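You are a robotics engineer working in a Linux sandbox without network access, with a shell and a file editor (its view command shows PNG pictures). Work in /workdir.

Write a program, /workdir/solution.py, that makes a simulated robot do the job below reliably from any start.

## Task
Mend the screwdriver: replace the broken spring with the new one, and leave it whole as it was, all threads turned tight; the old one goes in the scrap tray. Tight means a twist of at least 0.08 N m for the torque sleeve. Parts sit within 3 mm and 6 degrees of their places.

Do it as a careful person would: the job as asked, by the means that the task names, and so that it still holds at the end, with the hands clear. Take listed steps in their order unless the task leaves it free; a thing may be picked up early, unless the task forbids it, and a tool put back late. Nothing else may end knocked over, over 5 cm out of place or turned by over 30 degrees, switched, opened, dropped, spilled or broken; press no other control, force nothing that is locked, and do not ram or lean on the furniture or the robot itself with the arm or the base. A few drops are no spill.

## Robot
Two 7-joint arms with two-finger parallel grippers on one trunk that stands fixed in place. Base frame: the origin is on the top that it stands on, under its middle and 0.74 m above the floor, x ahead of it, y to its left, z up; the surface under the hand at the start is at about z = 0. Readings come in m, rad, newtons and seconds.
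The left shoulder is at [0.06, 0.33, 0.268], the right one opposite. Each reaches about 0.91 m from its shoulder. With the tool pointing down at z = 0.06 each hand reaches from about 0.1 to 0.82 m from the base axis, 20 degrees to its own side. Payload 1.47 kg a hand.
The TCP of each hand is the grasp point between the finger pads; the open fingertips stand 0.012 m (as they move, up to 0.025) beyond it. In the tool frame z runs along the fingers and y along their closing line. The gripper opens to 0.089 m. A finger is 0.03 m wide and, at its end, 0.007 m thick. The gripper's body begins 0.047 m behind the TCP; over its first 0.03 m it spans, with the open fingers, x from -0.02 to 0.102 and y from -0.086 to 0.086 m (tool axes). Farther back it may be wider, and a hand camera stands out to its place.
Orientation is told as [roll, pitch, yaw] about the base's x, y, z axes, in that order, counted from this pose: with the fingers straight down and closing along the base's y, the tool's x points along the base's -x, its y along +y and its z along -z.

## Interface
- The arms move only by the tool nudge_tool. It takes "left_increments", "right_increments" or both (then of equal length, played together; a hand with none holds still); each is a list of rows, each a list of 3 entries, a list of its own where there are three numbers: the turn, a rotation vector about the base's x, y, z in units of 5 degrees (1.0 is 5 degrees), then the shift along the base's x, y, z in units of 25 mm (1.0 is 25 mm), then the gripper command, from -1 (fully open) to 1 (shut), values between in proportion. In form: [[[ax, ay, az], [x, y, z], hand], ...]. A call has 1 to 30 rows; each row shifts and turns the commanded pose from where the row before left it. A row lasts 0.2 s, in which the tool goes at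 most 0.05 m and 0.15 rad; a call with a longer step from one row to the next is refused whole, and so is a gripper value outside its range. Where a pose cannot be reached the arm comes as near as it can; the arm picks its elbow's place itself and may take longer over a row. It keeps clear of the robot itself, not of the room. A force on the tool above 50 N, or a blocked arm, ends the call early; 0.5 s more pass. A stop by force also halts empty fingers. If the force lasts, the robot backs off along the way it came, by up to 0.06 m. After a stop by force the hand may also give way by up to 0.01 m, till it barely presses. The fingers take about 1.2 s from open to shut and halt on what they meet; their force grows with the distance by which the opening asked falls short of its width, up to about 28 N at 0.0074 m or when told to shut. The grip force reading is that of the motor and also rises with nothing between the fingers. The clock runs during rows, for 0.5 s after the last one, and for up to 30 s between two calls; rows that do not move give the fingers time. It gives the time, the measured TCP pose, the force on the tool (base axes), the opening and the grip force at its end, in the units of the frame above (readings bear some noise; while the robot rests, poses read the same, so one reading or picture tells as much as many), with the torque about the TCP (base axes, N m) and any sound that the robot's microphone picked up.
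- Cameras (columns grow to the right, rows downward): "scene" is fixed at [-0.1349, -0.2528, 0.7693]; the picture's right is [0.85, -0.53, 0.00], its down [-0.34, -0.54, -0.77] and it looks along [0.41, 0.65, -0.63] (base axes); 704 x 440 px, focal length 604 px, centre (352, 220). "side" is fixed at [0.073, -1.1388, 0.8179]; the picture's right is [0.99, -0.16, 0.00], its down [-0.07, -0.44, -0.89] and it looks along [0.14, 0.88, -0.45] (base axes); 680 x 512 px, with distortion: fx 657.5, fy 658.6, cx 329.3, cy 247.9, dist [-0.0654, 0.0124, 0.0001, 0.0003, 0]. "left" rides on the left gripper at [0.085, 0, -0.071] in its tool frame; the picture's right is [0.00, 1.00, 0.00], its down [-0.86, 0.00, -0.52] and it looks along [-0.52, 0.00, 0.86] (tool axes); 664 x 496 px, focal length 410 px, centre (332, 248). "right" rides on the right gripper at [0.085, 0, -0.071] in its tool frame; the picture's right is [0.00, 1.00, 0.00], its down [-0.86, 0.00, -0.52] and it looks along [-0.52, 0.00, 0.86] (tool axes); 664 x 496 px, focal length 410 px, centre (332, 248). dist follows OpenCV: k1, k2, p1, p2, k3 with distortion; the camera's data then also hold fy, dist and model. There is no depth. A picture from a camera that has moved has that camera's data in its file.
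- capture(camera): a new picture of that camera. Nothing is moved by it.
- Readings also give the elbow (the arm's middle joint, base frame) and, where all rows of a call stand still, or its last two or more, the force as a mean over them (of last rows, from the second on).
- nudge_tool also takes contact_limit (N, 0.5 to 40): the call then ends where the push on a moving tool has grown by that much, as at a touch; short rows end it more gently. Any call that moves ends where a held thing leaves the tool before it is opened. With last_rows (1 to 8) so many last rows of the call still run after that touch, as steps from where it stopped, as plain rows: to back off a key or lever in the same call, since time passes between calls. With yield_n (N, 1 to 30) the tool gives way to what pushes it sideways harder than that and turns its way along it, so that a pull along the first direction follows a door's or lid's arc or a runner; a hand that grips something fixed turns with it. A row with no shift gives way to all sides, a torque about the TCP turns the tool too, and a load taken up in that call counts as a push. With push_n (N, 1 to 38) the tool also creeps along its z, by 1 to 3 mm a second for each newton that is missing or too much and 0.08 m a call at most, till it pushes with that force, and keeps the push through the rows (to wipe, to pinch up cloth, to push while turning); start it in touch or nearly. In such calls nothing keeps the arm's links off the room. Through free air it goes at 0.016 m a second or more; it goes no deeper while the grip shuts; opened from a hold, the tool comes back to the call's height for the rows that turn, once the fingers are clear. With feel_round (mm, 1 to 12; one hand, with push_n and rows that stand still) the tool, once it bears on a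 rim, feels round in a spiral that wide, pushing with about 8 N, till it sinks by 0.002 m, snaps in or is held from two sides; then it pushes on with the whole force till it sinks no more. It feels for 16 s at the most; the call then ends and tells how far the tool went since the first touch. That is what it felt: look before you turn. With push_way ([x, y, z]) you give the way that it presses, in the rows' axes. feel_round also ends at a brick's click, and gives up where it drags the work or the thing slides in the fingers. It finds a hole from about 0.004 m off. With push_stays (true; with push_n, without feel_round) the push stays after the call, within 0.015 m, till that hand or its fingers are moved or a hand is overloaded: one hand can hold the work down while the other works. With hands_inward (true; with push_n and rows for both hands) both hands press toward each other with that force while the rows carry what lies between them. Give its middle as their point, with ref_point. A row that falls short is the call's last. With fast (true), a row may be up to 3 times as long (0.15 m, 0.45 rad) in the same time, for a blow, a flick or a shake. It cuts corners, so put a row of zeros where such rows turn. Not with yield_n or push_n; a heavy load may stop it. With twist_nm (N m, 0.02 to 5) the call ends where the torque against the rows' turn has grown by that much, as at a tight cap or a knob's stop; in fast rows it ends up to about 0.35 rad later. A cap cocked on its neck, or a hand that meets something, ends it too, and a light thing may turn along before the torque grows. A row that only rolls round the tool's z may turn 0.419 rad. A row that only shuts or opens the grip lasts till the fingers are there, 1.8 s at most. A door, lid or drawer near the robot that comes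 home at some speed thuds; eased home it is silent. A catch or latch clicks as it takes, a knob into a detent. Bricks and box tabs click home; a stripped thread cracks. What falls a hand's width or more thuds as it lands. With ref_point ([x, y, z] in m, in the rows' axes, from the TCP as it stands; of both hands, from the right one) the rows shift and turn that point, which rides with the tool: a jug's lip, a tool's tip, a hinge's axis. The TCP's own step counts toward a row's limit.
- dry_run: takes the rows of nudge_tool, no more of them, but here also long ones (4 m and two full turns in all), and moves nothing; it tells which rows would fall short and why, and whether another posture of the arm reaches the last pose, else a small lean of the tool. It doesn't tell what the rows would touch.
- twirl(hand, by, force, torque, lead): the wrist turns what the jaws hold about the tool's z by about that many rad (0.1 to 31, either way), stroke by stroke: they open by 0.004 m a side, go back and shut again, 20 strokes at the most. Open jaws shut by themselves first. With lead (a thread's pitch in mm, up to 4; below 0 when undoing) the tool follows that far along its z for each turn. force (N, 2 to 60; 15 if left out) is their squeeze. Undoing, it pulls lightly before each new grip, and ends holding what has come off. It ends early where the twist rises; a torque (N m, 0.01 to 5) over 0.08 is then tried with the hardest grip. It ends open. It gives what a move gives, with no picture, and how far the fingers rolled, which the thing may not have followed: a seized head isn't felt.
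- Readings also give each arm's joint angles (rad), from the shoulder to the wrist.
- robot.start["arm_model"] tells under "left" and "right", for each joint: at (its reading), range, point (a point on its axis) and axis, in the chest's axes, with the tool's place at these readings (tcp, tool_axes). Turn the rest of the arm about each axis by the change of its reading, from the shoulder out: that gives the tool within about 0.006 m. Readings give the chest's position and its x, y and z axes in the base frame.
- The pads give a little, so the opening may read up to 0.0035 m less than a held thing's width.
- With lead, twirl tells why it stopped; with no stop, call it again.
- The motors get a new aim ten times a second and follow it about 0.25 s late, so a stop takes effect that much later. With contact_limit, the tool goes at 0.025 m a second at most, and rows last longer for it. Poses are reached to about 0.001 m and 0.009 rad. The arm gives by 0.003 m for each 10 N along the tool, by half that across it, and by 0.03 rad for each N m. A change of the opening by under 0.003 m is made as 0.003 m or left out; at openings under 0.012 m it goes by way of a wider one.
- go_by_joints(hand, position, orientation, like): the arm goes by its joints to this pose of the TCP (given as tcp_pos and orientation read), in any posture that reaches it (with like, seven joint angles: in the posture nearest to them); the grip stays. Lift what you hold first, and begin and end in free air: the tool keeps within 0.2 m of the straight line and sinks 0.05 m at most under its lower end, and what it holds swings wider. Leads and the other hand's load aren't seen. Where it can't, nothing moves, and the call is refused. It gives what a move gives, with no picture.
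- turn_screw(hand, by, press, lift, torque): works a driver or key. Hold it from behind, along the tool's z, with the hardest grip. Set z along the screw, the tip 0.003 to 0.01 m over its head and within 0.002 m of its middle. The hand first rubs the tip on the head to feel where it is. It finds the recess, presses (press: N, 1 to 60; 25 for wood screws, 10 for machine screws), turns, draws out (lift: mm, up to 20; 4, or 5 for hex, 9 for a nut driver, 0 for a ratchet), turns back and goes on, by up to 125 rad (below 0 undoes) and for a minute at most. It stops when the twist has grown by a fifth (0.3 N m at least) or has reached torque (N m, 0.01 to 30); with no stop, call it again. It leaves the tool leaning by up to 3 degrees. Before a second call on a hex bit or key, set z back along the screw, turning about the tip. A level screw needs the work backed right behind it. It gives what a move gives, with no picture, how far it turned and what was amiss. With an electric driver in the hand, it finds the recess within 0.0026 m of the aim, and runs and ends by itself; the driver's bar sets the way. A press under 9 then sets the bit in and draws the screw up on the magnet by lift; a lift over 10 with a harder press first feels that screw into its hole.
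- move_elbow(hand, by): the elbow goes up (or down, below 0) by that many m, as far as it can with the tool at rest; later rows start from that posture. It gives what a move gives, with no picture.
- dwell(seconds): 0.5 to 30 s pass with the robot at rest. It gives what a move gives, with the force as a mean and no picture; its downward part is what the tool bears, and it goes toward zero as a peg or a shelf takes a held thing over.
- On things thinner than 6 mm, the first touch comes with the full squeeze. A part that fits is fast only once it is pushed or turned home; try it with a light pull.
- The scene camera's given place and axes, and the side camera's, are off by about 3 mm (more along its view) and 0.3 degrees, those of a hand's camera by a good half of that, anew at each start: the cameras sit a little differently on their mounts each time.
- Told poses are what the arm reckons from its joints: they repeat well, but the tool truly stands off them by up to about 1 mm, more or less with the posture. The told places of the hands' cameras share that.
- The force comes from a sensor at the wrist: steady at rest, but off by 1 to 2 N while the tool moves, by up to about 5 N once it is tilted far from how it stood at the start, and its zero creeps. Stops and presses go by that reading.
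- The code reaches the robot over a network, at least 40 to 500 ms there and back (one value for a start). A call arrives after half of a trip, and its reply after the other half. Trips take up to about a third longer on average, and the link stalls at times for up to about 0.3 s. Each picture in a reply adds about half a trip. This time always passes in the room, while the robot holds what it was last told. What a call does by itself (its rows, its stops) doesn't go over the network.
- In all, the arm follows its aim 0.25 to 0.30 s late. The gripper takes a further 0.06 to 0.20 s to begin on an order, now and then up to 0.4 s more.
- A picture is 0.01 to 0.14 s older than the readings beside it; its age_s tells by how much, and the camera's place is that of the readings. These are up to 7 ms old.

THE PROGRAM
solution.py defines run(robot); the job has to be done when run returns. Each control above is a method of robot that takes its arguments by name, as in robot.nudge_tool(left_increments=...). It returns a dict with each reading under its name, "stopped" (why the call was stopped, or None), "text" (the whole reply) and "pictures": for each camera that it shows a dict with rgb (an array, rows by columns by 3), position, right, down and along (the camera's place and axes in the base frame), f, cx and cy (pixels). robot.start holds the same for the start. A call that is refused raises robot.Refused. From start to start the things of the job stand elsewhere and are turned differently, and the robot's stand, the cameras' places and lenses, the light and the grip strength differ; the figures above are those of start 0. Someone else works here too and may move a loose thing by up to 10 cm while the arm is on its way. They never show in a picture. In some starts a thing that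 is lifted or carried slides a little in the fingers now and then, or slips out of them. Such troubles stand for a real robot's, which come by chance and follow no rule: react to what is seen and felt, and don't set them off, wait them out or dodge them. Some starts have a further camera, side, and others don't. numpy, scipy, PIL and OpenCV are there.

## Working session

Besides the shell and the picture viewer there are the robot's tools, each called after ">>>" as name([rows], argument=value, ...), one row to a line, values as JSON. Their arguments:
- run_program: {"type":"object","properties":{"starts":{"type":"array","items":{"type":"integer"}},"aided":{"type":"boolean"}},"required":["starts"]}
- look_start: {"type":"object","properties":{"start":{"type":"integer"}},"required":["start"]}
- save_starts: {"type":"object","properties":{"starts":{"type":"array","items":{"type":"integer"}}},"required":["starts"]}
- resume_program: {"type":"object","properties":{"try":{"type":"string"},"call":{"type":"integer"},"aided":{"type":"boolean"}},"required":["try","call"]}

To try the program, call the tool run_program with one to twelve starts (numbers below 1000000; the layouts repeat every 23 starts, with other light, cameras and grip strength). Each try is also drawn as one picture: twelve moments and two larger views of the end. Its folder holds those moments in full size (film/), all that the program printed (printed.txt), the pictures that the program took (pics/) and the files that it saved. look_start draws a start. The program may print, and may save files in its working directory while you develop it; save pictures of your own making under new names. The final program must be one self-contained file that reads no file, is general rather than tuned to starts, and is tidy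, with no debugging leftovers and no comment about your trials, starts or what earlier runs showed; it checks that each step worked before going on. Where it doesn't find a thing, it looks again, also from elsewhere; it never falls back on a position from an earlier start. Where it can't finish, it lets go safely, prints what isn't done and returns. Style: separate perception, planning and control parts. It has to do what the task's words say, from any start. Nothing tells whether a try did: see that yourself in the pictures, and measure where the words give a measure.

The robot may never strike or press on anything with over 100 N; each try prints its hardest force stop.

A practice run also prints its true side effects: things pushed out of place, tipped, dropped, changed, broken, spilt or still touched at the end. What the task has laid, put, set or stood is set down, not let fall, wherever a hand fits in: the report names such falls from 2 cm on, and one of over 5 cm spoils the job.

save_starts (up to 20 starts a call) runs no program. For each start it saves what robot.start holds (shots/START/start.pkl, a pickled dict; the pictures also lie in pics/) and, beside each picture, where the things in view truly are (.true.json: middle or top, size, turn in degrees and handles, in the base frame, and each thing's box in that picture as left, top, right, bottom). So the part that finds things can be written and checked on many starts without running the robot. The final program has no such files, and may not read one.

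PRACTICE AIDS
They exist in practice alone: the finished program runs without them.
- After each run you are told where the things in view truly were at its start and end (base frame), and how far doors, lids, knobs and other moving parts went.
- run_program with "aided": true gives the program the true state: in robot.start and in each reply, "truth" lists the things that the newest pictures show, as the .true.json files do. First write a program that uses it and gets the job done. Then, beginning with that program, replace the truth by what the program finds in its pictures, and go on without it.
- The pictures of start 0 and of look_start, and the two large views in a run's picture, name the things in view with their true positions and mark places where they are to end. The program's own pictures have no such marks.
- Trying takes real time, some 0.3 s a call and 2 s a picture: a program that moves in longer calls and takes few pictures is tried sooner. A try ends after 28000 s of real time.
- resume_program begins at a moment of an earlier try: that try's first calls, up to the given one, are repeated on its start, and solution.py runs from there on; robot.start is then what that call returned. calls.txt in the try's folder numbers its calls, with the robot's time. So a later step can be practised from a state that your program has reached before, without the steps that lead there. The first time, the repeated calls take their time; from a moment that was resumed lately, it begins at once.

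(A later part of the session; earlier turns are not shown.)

```bash
cd /workdir && cat dev/build.sh && bash dev/build.sh && python3 dev/tidy.py; wc -l solution.py; ls; ls dev
```

```text
#!/bin/bash
# build.sh [dev ATTEMPTS]
cd /workdir; cat src/*.py > solution.py
if [ "$1" = dev ]; then sed "s/__ATTEMPTS__/${2:-ATTEMPTS}/" dev/harness.py >> solution.py; [ -n "$3" ] && cat $3 >> solution.py; fi
python3 -m py_compile solution.py && wc -l solution.py
1805 solution.py
once: ['run', '__bool__']
undefined: set()
long: []
trailing: []
blank runs: []
1805 solution.py
__pycache__
dev
pics
runs
shots
solution.py
src
start0
tmp
build.sh
deadend.py
e30.py
e31.py
e32.py
e33.py
e34.py
ed.py
exp1.py
exp2.py
harness.py
inject.py
ld.py
lg
lib0.py
mont.py
rec.py
summ.py
t1.py
t10.py
t11.py
t12.py
t13.py
t14.py
t15.py
t16.py
t17.py
t18.py
t19.py
t2.py
t20.py
t21.py
t22.py
t23.py
t24.py
t25.py
t26.py
t27.py
t28.py
t29.py
t3.py
t30.py
t31.py
t32.py
t33.py
t34.py
t4.py
t5.py
t6.py
t7.py
t8.py
t9.py
tidy.py
v.py
```

```bash
cd /workdir && sed -n 1,620p solution.py
```

```text
"""Replace the clutch spring of a cordless screwdriver that stands in a holder.

From the bottom up, the spindle carries a spring, a thrust ring and, screwed on
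over both, the torque sleeve.  The program unscrews the sleeve, takes off ring and
broken spring, lays that in the scrap tray, and builds the clutch up again round
the new spring.

Sections: geometry and part data, perception, planning, control, the job.
Lengths are in metres, angles in radians; the bench top is z = 0.
"""
from contextlib import suppress
from dataclasses import dataclass, field, replace
from functools import cached_property, lru_cache
from itertools import islice, product

import cv2
import numpy as np
from scipy.ndimage import map_coordinates
from scipy.optimize import least_squares
from scipy.spatial.distance import cdist
from scipy.spatial.transform import Rotation

# =============================================================================
# Geometry
# =============================================================================

X, Y, UP = np.eye(3)
FINGERS_DOWN = np.diag([-1.0, 1.0, -1.0])


def unit(vector):
    return vector / np.linalg.norm(vector, axis=-1, keepdims=True)


def wrap(angle):
    return (angle + np.pi) % (2 * np.pi) - np.pi


def heading(vector):
    return np.arctan2(vector[1], vector[0])


def level(angle):
    """The horizontal unit vector with this heading."""
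    return np.array([np.cos(angle), np.sin(angle), 0.0])


def at_height(point, z):
    return np.array([point[0], point[1], z])


def apart(a, b):
    """Horizontal distance."""
    return float(np.hypot(a[0] - b[0], a[1] - b[1]))


def turn(vector):
    """The matrix of a rotation vector."""
    return cv2.Rodrigues(np.asarray(vector, float))[0]


def turn_between(start, end):
    return Rotation.from_matrix(end @ start.T).as_rotvec()


def tool_axes(side, tilt=0.0):
    """Tool axes with the camera toward the heading `side`; a positive tilt raises the camera."""
    return turn(UP * (side + np.pi)) @ FINGERS_DOWN @ turn(Y * tilt)


@dataclass(frozen=True, eq=False)
class Pose:
    pos: np.ndarray
    axes: np.ndarray

    def to_world(self, points):
        return self.pos + np.asarray(points) @ self.axes.T

    def to_local(self, points):
        return (np.asarray(points) - self.pos) @ self.axes

    def shifted(self, vector):
        return Pose(self.pos + vector, self.axes)

    def toward(self, other, share):
        return Pose(self.pos + share * (other.pos - self.pos),
                    turn(share * turn_between(self.axes, other.axes)) @ self.axes)

    def distance_to(self, other):
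        """The shift between the poses or, if that is more, the arc of their turn at a hand's breadth."""
        return max(np.linalg.norm(other.pos - self.pos), 0.1 * np.linalg.norm(turn_between(self.axes, other.axes)))

    def is_near(self, other):
        return self.distance_to(other) < 0.005

    @property
    def side(self):
        return wrap(heading(self.axes[:, 1]) + np.pi / 2)

    @property
    def tilt(self):
        return np.arctan2(self.axes[2, 0], -self.axes[2, 2])


FULL_OPENING = 0.089
FINGER_HALF_WIDTH = 0.015
HAND_CAMERA = np.array([0.085, 0.0, -0.071])
HAND_SIGHT = np.array([-0.518, 0.0, 0.855])


def finger_reach(opening):
    """How far the fingertips stand beyond the TCP; they swing on 55 mm links."""
    return np.sqrt(0.0547 ** 2 - (opening / 2 - 0.0095) ** 2) - 0.0297


# =============================================================================
# The things of the job
# =============================================================================


@dataclass(frozen=True)
class Part:
    """A cylindrical part of the clutch."""
    name: str
    colour: str
    radius: float
    height: float
    rounding: float     # of its edges
    seat: float         # height of its foot when it rests loose on the screwdriver
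    bare: float         # how much of it the fingertips leave free above its foot

    @property
    def diameter(self):
        return 2 * self.radius


SLEEVE = Part("torque sleeve", "black", 0.0182, 0.045, 0.0005, 0.158, 0.009)
RING = Part("thrust ring", "yellow", 0.0117, 0.009, 0.0005, 0.184, 0.0015)
OLD_SPRING = Part("broken spring", "rust", 0.0102, 0.020, 0.002, 0.164, 0.003)
NEW_SPRING = Part("new spring", "blue", 0.0102, 0.020, 0.002, 0.164, 0.003)

SLEEVE_TIGHT = 0.152        # height of the sleeve's foot when it is screwed home
BAND_ABOVE_FOOT = 0.003     # the orange band round the sleeve
BAND_RADIUS = 0.0185
BIT_TIP = 0.219
PLATE_HALF = np.array([0.044, 0.044, 0.004])
SOCKET_HALF = np.array([0.032, 0.032, 0.019])
TRAY_HALF = np.array([0.06, 0.05, 0.015])
TRAY_FLOOR = 0.004
LEAFLET_SIZE = np.array([0.193, 0.42, 0.265])     # leaning back, wide, high


@dataclass(frozen=True, eq=False)
class Placing:
    """Where a part is: its middle and its axis, from foot to top."""
    part: Part
    centre: np.ndarray
    axis: np.ndarray = field(default_factory=UP.copy)

    @classmethod
    def standing(cls, part, spot, floor):
        return cls(part, at_height(spot, floor + part.height / 2))

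    @property
    def upright(self):
        return self.axis[2] > 0.7

    @property
    def lying(self):
        return abs(self.axis[2]) <= 0.7

    @property
    def lowest(self):
        steep = min(abs(self.axis[2]), 1.0)
        return self.centre[2] - self.part.height / 2 * steep - self.part.radius * np.sqrt(1 - steep ** 2)

    def width_along(self, direction):
        return self.part.height if abs(self.axis @ direction) > 0.7 else self.part.diameter

    def circle(self, above_foot, radius, count=48):
        first = unit(np.cross(self.axis, X if abs(self.axis[2]) > 0.7 else UP))
        angles = np.linspace(0, 2 * np.pi, count, endpoint=False)[:, None]
        spokes = np.cos(angles) * first + np.sin(angles) * np.cross(self.axis, first)
        return self.centre + (above_foot - self.part.height / 2) * self.axis + radius * spokes

    def rims(self, count=48, inset=0.0):
        return np.vstack([self.circle(height, self.part.radius - inset, count)
                          for height in (inset, self.part.height - inset)])

    def settled(self):
        """How the part comes to rest when it is let go with its lowest edge on a floor."""
        axis = level(heading(self.axis)) if self.lying else np.sign(self.axis[2]) * UP
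        rise = self.part.radius if self.lying else self.part.height / 2
        return Placing(self.part, at_height(self.centre, self.lowest + rise), axis)

    def into(self, tool):
        """The same placing, told in the tool's frame."""
        return Placing(self.part, tool.to_local(self.centre), self.axis @ tool.axes)

    def between_pads(self):
        """A placing in the tool's frame once the fingers have centred and squared it."""
        axis = self.axis * (Y if abs(self.axis[1]) > 0.7 else 1 - Y)
        return Placing(self.part, self.centre * (1 - Y), unit(axis))

    def out_of(self, tool):
        return Placing(self.part, tool.to_world(self.centre), tool.axes @ self.axis)


# =============================================================================
# Perception
# =============================================================================

# Middle and half width of the hue in degrees, least saturation, least chroma.
COLOURS = {
    "blue": (228, 17, 0.38, 0.035),
    "yellow": (47, 14, 0.45, 0.06),
    "orange": (38, 14, 0.45, 0.09),
    "rust": (19, 12, 0.42, 0.03),
    "red": (0, 10, 0.25, 0.04),
    "teal": (196, 15, 0.45, 0.04),
}
# Greatest brightness as a share of the bench's; "dark" takes in black faces that catch the light.
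SHADES = {"black": 0.55, "dark": 0.66}
BENCH_TINT = np.array([0.965, 1.013, 1.022], np.float32)

CELL = 0.003
GRID = np.stack(np.meshgrid(np.arange(-0.1, 0.7, CELL), np.arange(-0.8, 0.8, CELL), 0.0,
                            indexing="ij"), axis=-1)[:, :, 0]
COMPASS = np.array([level(angle)[:2] for angle in np.linspace(0, 2 * np.pi, 40, endpoint=False)])


def on_grid(chart, points):
    """Look up a chart of the bench at these points."""
    cells = np.rint((np.asarray(points)[..., :2] - GRID[0, 0, :2]) / CELL).astype(int)
    return chart[cells[..., 0].clip(0, chart.shape[0] - 1), cells[..., 1].clip(0, chart.shape[1] - 1)]


def grid_distance(point):
    return np.linalg.norm(GRID[..., :2] - point[:2], axis=-1)


def depth_within(mask):
    """For each pixel of a region, its distance from the region's border."""
    return cv2.distanceTransform(mask.astype(np.uint8), cv2.DIST_L2, 5)


def room_within(chart):
    return CELL * depth_within(chart)


def disc(radius):
    return cv2.getStructuringElement(cv2.MORPH_ELLIPSE, (2 * int(round(radius)) + 1,) * 2)


def largest_region(mask):
    count, labels, stats, _ = cv2.connectedComponentsWithStats(mask.astype(np.uint8), connectivity=4)
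    return labels == 1 + np.argmax(stats[1:, cv2.CC_STAT_AREA]) if count > 1 else labels > 0


def convex_cover(mask):
    cover = np.zeros(mask.shape, np.uint8)
    if mask.any():
        cv2.fillConvexPoly(cover, cv2.convexHull(cv2.findNonZero(mask.astype(np.uint8))), 1)
    return cover > 0


def pixels_of(mask):
    return np.argwhere(mask)[:, ::-1].astype(float)


def extent(pixels):
    """How far a shape reaches in each direction of the picture: its convex outline."""
    return (pixels @ COMPASS.T).max(axis=0)


def white_balanced(rgb):
    """The picture without its colour cast, as judged by the darker greys, which are the bench."""
    pixels = rgb[::4, ::4].reshape(-1, 3)
    value = pixels.max(axis=1)
    grey = (pixels.min(axis=1) > 0.62 * value) & (value > 0.35 * np.percentile(value, 90))
    if grey.mean() < 0.03:
        return rgb
    greys = pixels[grey & (value <= np.percentile(value[grey], 60))]
    return rgb * (BENCH_TINT / np.median(greys / greys.mean(axis=1, keepdims=True), axis=0))


class View:
    """A picture with its camera."""

    def __init__(self, picture, tool=None, mount_error=np.zeros(3)):
        self.rgb = white_balanced(cv2.GaussianBlur(np.asarray(picture["rgb"], np.float32) / 255, (0, 0), 0.7))
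        self.tool = tool
        self.pos = np.array(picture["position"], float) + (tool.axes @ mount_error if tool else 0.0)
        self.axes = Rotation.from_matrix(
            np.column_stack([picture[key] for key in ("right", "down", "along")])).as_matrix()
        self.focal = np.array([picture["f"], picture.get("fy", picture["f"])])
        self.centre = np.array([picture["cx"], picture["cy"]]) - 0.5
        self.radial = np.array(picture.get("dist", [0.0, 0.0]))[:2]
        self._masks = {}

    def _stretch(self, flat):
        square = np.minimum((flat ** 2).sum(axis=-1, keepdims=True), 2.0)
        return 1 + self.radial[0] * square + self.radial[1] * square ** 2

    def project(self, points):
        local = (points - self.pos) @ self.axes
        flat = local[..., :2] / np.maximum(local[..., 2:], 1e-3)
        return flat * self._stretch(flat) * self.focal + self.centre

    def rays(self, pixels):
        flat = bent = (pixels - self.centre) / self.focal
        for _ in range(3):
            flat = bent / self._stretch(flat)
        return unit(np.concatenate([flat, np.ones_like(flat[..., :1])], axis=-1)) @ self.axes.T

    def on_plane(self, pixels, z):
        rays = self.rays(pixels)
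        return self.pos + rays * (z - self.pos[2]) / np.minimum(rays[..., 2:], -1e-3)

    def scale(self, point):
        """Pixels per metre at this point."""
        return self.focal[0] / max((point - self.pos) @ self.axes[:, 2], 0.02)

    def sample(self, image, points, outside=0.0):
        pixels = self.project(points)
        return map_coordinates(np.asarray(image, np.float32), [pixels[..., 1], pixels[..., 0]],
                               order=1, cval=outside)

    def silhouette(self, points, margin=0.0):
        mask = np.zeros(self.rgb.shape[:2], np.uint8)
        hull = cv2.convexHull(np.rint(self.project(points)).clip(-5000, 5000).astype(np.int32))
        cv2.fillConvexPoly(mask, hull, 1)
        if margin:
            cv2.polylines(mask, [hull], True, 1, 1 + int(2 * margin * self.scale(points.mean(axis=0))))
        return mask > 0

    @cached_property
    def hsv(self):
        return np.moveaxis(cv2.cvtColor(self.rgb, cv2.COLOR_RGB2HSV), -1, 0)

    @cached_property
    def grey_level(self):
        """The brightness of the bench: the darker share of what has no colour."""
        _, saturation, value = self.hsv
        greys = value[(saturation < 0.25) & (value > 0.35 * np.percentile(value, 90))]
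        return float(np.percentile(greys, 35)) if greys.size else 0.5

    def mask(self, colour):
        if colour not in self._masks:
            hue, saturation, value = self.hsv
            if colour in SHADES:
                found = (value < SHADES[colour] * self.grey_level) & (saturation * value < 0.07)
            else:
                middle, spread, least_saturation, least_chroma = COLOURS[colour]
                found = ((np.abs((hue - middle + 180) % 360 - 180) < spread)
                         & (saturation > least_saturation) & (saturation * value > least_chroma))
            self._masks[colour] = found
        return self._masks[colour]


# ---- The workplace ----------------------------------------------------------


def facing_side(view, spots, radius, heights, angles):
    """Points on the camera's side of upright cylinders that stand at these spots."""
    bearing = np.arctan2(view.pos[1] - spots[:, 1], view.pos[0] - spots[:, 0])[:, None] + np.array(angles)
    x, y = spots[:, :1] + radius * np.cos(bearing), spots[:, 1:2] + radius * np.sin(bearing)
    return np.concatenate([np.stack([x, y, np.full_like(x, z)], axis=-1) for z in heights], axis=1)


def find_screwdriver(views):
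    """The spot where an orange band sits between a teal body and a black sleeve, or None."""
    band = SLEEVE_TIGHT + BAND_ABOVE_FOOT

    def share(view, mask, spots, heights, angles, radius=SLEEVE.radius):
        return view.sample(mask, facing_side(view, spots, radius, heights, angles)).mean(axis=1)

    def likeness(view, spots):
        body = share(view, view.mask("teal"), spots, (0.06, 0.08, 0.1, 0.12, 0.13), (-0.7, 0, 0.7))
        beside_body = share(view, view.mask("teal"), spots, (0.06, 0.08), (-1.5, 1.5), 0.04)
        sleeve = share(view, view.mask("black"), spots, (0.168, 0.178, 0.188), (-0.9, 0, 0.9))
        return (body - 0.8 * beside_body).clip(0) * sleeve

    best, best_score = None, 0.2
    for view in views:
        spots = view.on_plane(pixels_of(view.mask("orange")), band)
        spots = spots[(spots[:, 0] > 0) & (np.linalg.norm(spots, axis=1) < 0.9)] * (1, 1, 0)
        if not len(spots):
            continue
        spots += SLEEVE.radius * unit(spots - at_height(view.pos, 0.0))
        orange = cv2.dilate(view.mask("orange").astype(np.uint8), disc(1))
        scores = likeness(view, spots) * share(view, orange, spots, (band,), np.linspace(-1, 1, 7))
        scores *= sum(likeness(other, spots) for other in views)
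        if scores.max() > best_score:
            best, best_score = spots[scores.argmax()], scores.max()
    return best


def bare_bench(view):
    """Chart of where this view shows the empty bench: its largest plain grey region."""
    brightness = np.log(cv2.GaussianBlur(view.rgb.mean(axis=2), (0, 0), 1.2) + 0.05)
    slope = np.hypot(*np.gradient(brightness))
    plain = (slope < 0.018) & (cv2.blur(view.hsv[1], (5, 5)) < 0.25) & ~view.mask("black")
    region = largest_region(cv2.morphologyEx(plain.astype(np.uint8), cv2.MORPH_OPEN, disc(2)))
    region = cv2.morphologyEx(region.astype(np.uint8), cv2.MORPH_CLOSE, disc(2))
    return view.sample(cv2.dilate(region, disc(2)), GRID) > 0.5


def looks_vacant(view, spot, part, in_tray, held=None):
    """Whether only the bench or the tray's floor shows where the part would stand, but for the held part itself."""
    area = GRID[grid_distance(spot) < part.radius + 0.006] + UP * spot[2]
    empty = view.sample(view.mask("red"), area) > 0.5 if in_tray else on_grid(bare_bench(view), area)
    if held:
        hidden = view.mask(part.colour) | view.silhouette(held.out_of(view.tool).rims())
        empty |= view.sample(depth_within(~hidden), area) < 0.006 * view.scale(spot)
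    return empty.mean() > 0.75


def find_leaflet(views, bare):
    """The middle of the leaflet's foot edge, with x toward its back, or None."""
    paper, seen = np.zeros((2,) + bare.shape, np.float32)
    for view in views:
        red, _, blue = np.moveaxis(cv2.GaussianBlur(view.rgb, (0, 0), 1.0) + 0.02, -1, 0)
        creaminess = np.where(view.hsv[1] < 0.35, np.log(red) + 3 * np.log(red / blue), -9.0)
        chart = view.sample(creaminess, GRID, np.nan)
        shown = ~np.isnan(chart)
        if (shown & bare).any():
            paper += shown & (chart > np.median(chart[shown & bare]) + 0.35)
            seen += shown & (view.sample(view.mask("black"), GRID) < 0.5)
    paper = (paper / np.maximum(seen, 1)).clip(0, 1)
    half = int(LEAFLET_SIZE[1] / 2 / CELL) + 8
    steps = CELL * np.stack(np.mgrid[-half:half + 1, -half:half + 1], axis=-1)
    best, best_score = None, 0.3
    for facing in np.radians(np.arange(-50, 51, 1.5)):
        behind, along = steps @ level(facing)[:2], steps @ level(facing + np.pi / 2)[:2]
        edge = np.clip(behind / CELL, -1, 1) * (np.abs(behind) < 0.014) * (np.abs(along) < LEAFLET_SIZE[1] / 2)
        scores = cv2.filter2D(paper, -1, (edge / edge.clip(0).sum()).astype(np.float32))
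        if scores.max() > best_score:
            best_score = scores.max()
            best = Pose(GRID.reshape(-1, 3)[scores.argmax()], turn(UP * facing))
    return best


def find_holder(spot, bare):
    """The holder's square plate round this spot, turned so that it covers the least bare bench."""
    corners = np.array([[x, y, 0.0] for x in np.linspace(-1, 1, 31) for y in np.linspace(-1, 1, 31)])
    poses = [Pose(at_height(spot, 0.0), turn(UP * angle)) for angle in np.radians(np.arange(-45, 45, 1.5))]
    return min(poses, key=lambda pose: on_grid(bare, pose.to_world(corners * (PLATE_HALF + 0.008))).sum())


def tray_outline(tray):
    rounding = 0.012
    rim = np.c_[np.sign(COMPASS.round(6)) * (TRAY_HALF[:2] - rounding) + rounding * COMPASS, np.zeros(len(COMPASS))]
    return tray.to_world(np.vstack([rim, rim + 2 * TRAY_HALF[2] * UP]))


def find_tray(views):
    """The red tray's pose, from the view in which its outline fits best, or None."""
    best, best_misfit = None, 0.004
    for view in views:
        pixels = pixels_of(largest_region(view.mask("red")))
        if len(pixels) < 200:
            continue
        outline, middle = extent(pixels) + 0.5, view.on_plane(pixels.mean(axis=0), TRAY_HALF[2])

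        def tray(values):
            return Pose(at_height(values, 0.0), turn(UP * values[2]))

        for angle in np.radians([0, 45, 90, 135]):
            fit = least_squares(lambda values: extent(view.project(tray_outline(tray(values)))) - outline,
                                [middle[0], middle[1], angle], loss="cauchy", f_scale=2.0,
                                x_scale=[0.01, 0.01, 0.2], max_nfev=30)
            misfit = np.percentile(np.abs(fit.fun), 70) / view.scale(middle)
            if misfit < best_misfit:
                best, best_misfit = tray(fit.x), misfit
    return best


# ---- The parts --------------------------------------------------------------

GREATEST_DOUBT = 0.1     # the misfit that is allowed, as a share of a part's radius
FRINGE = 0.0012          # blur and light make a patch of colour this much wider or narrower


def band_rays(view, placing, margin):
    """Rays to the sleeve's orange band, sought near this placing, or None."""
    zone = placing.rims() if margin > 0.01 else placing.circle(BAND_ABOVE_FOOT, BAND_RADIUS)
    scale = view.scale(placing.centre)
    deep_in_sleeve = (depth_within(view.mask("dark")) > 0.008 * scale) & view.mask("black")
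    beside_sleeve = depth_within(~deep_in_sleeve) < 1 + 0.012 * scale
    pixels = pixels_of(view.mask("orange") & view.silhouette(zone, margin) & beside_sleeve)
    return view.rays(pixels[::1 + len(pixels) // 200]) if len(pixels) >= 25 else None


def band_misfit(eye, rays, placing):
    """By how much each ray misses the band's middle line, on the side that faces the eye."""
    band = placing.circle(BAND_ABOVE_FOOT, BAND_RADIUS, 72)
    spokes = unit(band - band.mean(axis=0))
    sights = unit(band - eye)
    facing = (spokes * sights).sum(axis=1) < 0.1
    band, sights = band[facing], sights[facing]
    nearest = (rays @ sights.T).argmax(axis=1)
    across = unit(np.cross(sights, np.cross(placing.axis, spokes[facing])))[nearest]
    misses = (rays - sights[nearest]) * np.linalg.norm(band - eye, axis=1)[nearest, None]
    sideways = (misses * across).sum(axis=1)
    beyond_end = (np.linalg.norm(misses - sideways[:, None] * across, axis=1) - 0.001).clip(0)
    return np.copysign(np.hypot(sideways, beyond_end), sideways)


def centre_on_band(views, spot):
    """From views of the tight sleeve round the tool's axis: its spot and the camera's mounting error."""
    sleeve = Placing.standing(SLEEVE, spot, SLEEVE_TIGHT)
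    sights = [(view, band_rays(view, sleeve, 0.008)) for view in views]
    if any(rays is None for _, rays in sights):
        return None

    def misfit(values):
        placing = Placing.standing(SLEEVE, spot[:2] + values[:2], SLEEVE_TIGHT)
        misses = [band_misfit(view.pos + view.tool.axes @ values[2:], rays, placing) for view, rays in sights]
        return np.concatenate(misses + [values[2:] * 0.5])

    fit = least_squares(lambda mm: 1e3 * misfit(mm / 1e3), np.zeros(5), loss="soft_l1", f_scale=1.5)
    if np.median(np.abs(fit.fun)) > 1.2:
        return None
    return at_height(spot[:2] + fit.x[:2] / 1e3, 0.0), fit.x[2:] / 1e3


def outline_near(view, guess, margin):
    """The convex outline of a patch of the part's colour that lies wholly near the guess, or None."""
    scale, zone = view.scale(guess.centre), view.silhouette(guess.rims(), margin).astype(np.uint8)
    mask = view.mask("black") | view.mask("orange") if guess.part is SLEEVE else view.mask(guess.part.colour)
    mask = cv2.morphologyEx(cv2.morphologyEx(mask * zone, cv2.MORPH_CLOSE, disc(1)), cv2.MORPH_OPEN, disc(1))
    patch = largest_region(cv2.dilate(mask, disc(1 + 0.001 * scale))) & (mask > 0)
    if patch.sum() < 0.6 * (guess.part.radius * scale) ** 2:
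        return None
    if guess.part is SLEEVE:    # its shadow is as dark, but has no sharp edge
        patch &= (view.hsv[2] < 0.68 * cv2.dilate(view.hsv[2], disc(3))) | view.mask("orange")
    if not patch.any() or not cv2.erode(zone, disc(2))[patch].all():
        return None
    return extent(pixels_of(patch)) + 0.3


class Trace:
    """What one view shows of a part near a guess: its outline and, of the sleeve, the band."""

    def __init__(self, view, guess, margin):
        between_fingers = np.linalg.norm(guess.centre - view.tool.pos) < 0.04
        partly_hidden = between_fingers or guess.lowest > 0.02
        self.view = view
        self.free_sides = COMPASS[:, 1] < (-0.5 if between_fingers else 0.4 if partly_hidden else np.inf)
        self.rays = band_rays(view, guess, margin) if guess.part is SLEEVE else None
        self.outline = None if guess.part is SLEEVE and partly_hidden else outline_near(view, guess, margin)

    def __bool__(self):
        return self.outline is not None or self.rays is not None

    def misses(self, placing):
        """For each thing shown, by how much its points miss this placing."""
        if self.outline is not None:
            rounding = placing.part.rounding
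            core = extent(self.view.project(placing.rims(inset=rounding)))
            misses = (core - self.outline)[self.free_sides] / self.view.scale(placing.centre) + rounding
            yield misses - (np.median(misses).clip(-FRINGE, FRINGE) if self.free_sides.all() else 0.0)
        if self.rays is not None:
            yield 0.5 * band_misfit(self.view.pos, self.rays, placing)


def fit_placing(traces, guess):
    """Shift the guess at its height, and turn it if it lies, till it fits the traces.

    Returns the placing and by how much the traces typically miss it.  Views after the first get a small shift
    of their own, as cameras are never quite where they are told to be.
    """
    def placing(values, view=0):
        shift = values[1:3] + (values[1 + 2 * view:3 + 2 * view] if view else 0.0)
        swing = values[0] / 20 if guess.lying else 0.0
        return Placing(guess.part, guess.centre + at_height(shift / 1e3, 0.0), turn(UP * swing) @ guess.axis)

    def misses(values):
        return [miss for view, trace in enumerate(traces) for miss in trace.misses(placing(values, view))]

    def residuals(values):
        return np.concatenate([1e3 * miss for miss in misses(values)] + [0.01 * values[:1], 0.3 * values[3:]])

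    values = np.zeros(1 + 2 * len(traces))
    for loss in ("soft_l1", "cauchy"):
        values = least_squares(residuals, values, loss=loss, f_scale=0.5, max_nfev=20, xtol=1e-3).x
    values[3:] = values[3:].clip(-4, 4)
    return placing(values), float(np.mean([np.percentile(np.abs(miss), 70) for miss in misses(values)]))


def confirm_part(view, guess, margin=0.009):
    """The part's exact placing if the view shows it about as guessed, else None."""
    trace = Trace(view, guess, margin)
    if not trace:
        return None
    placing, doubt = fit_placing([trace], guess)
    fits = doubt < GREATEST_DOUBT * guess.part.radius and apart(placing.centre, guess.centre) < margin
    return placing if fits else None


def find_on_spindle(view, part, spindle):
    """The placing of a part that rests on its seat, or has caught further up the spindle, else None."""
    for foot in np.arange(part.seat, BIT_TIP - 0.005, 0.006):
        guess = Placing.standing(part, spindle, foot)
        seen = confirm_part(view, guess)
        if seen and apart(seen.centre, spindle) < 0.004:
            return guess
    return None


def recognise_part(views, part, spot, floor):
    """How all these views show the part near the spot: standing, lying or upside down.

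    Returns the placing, or None, and the doubt about it, which is under 1 for a clear sight.
    """
    guesses = [Placing.standing(part, spot, floor)]
    traces = [Trace(view, guesses[0], 0.03) for view in views]
    if not all(traces) or part is SLEEVE and all(trace.rays is None for trace in traces):
        return None, np.inf
```

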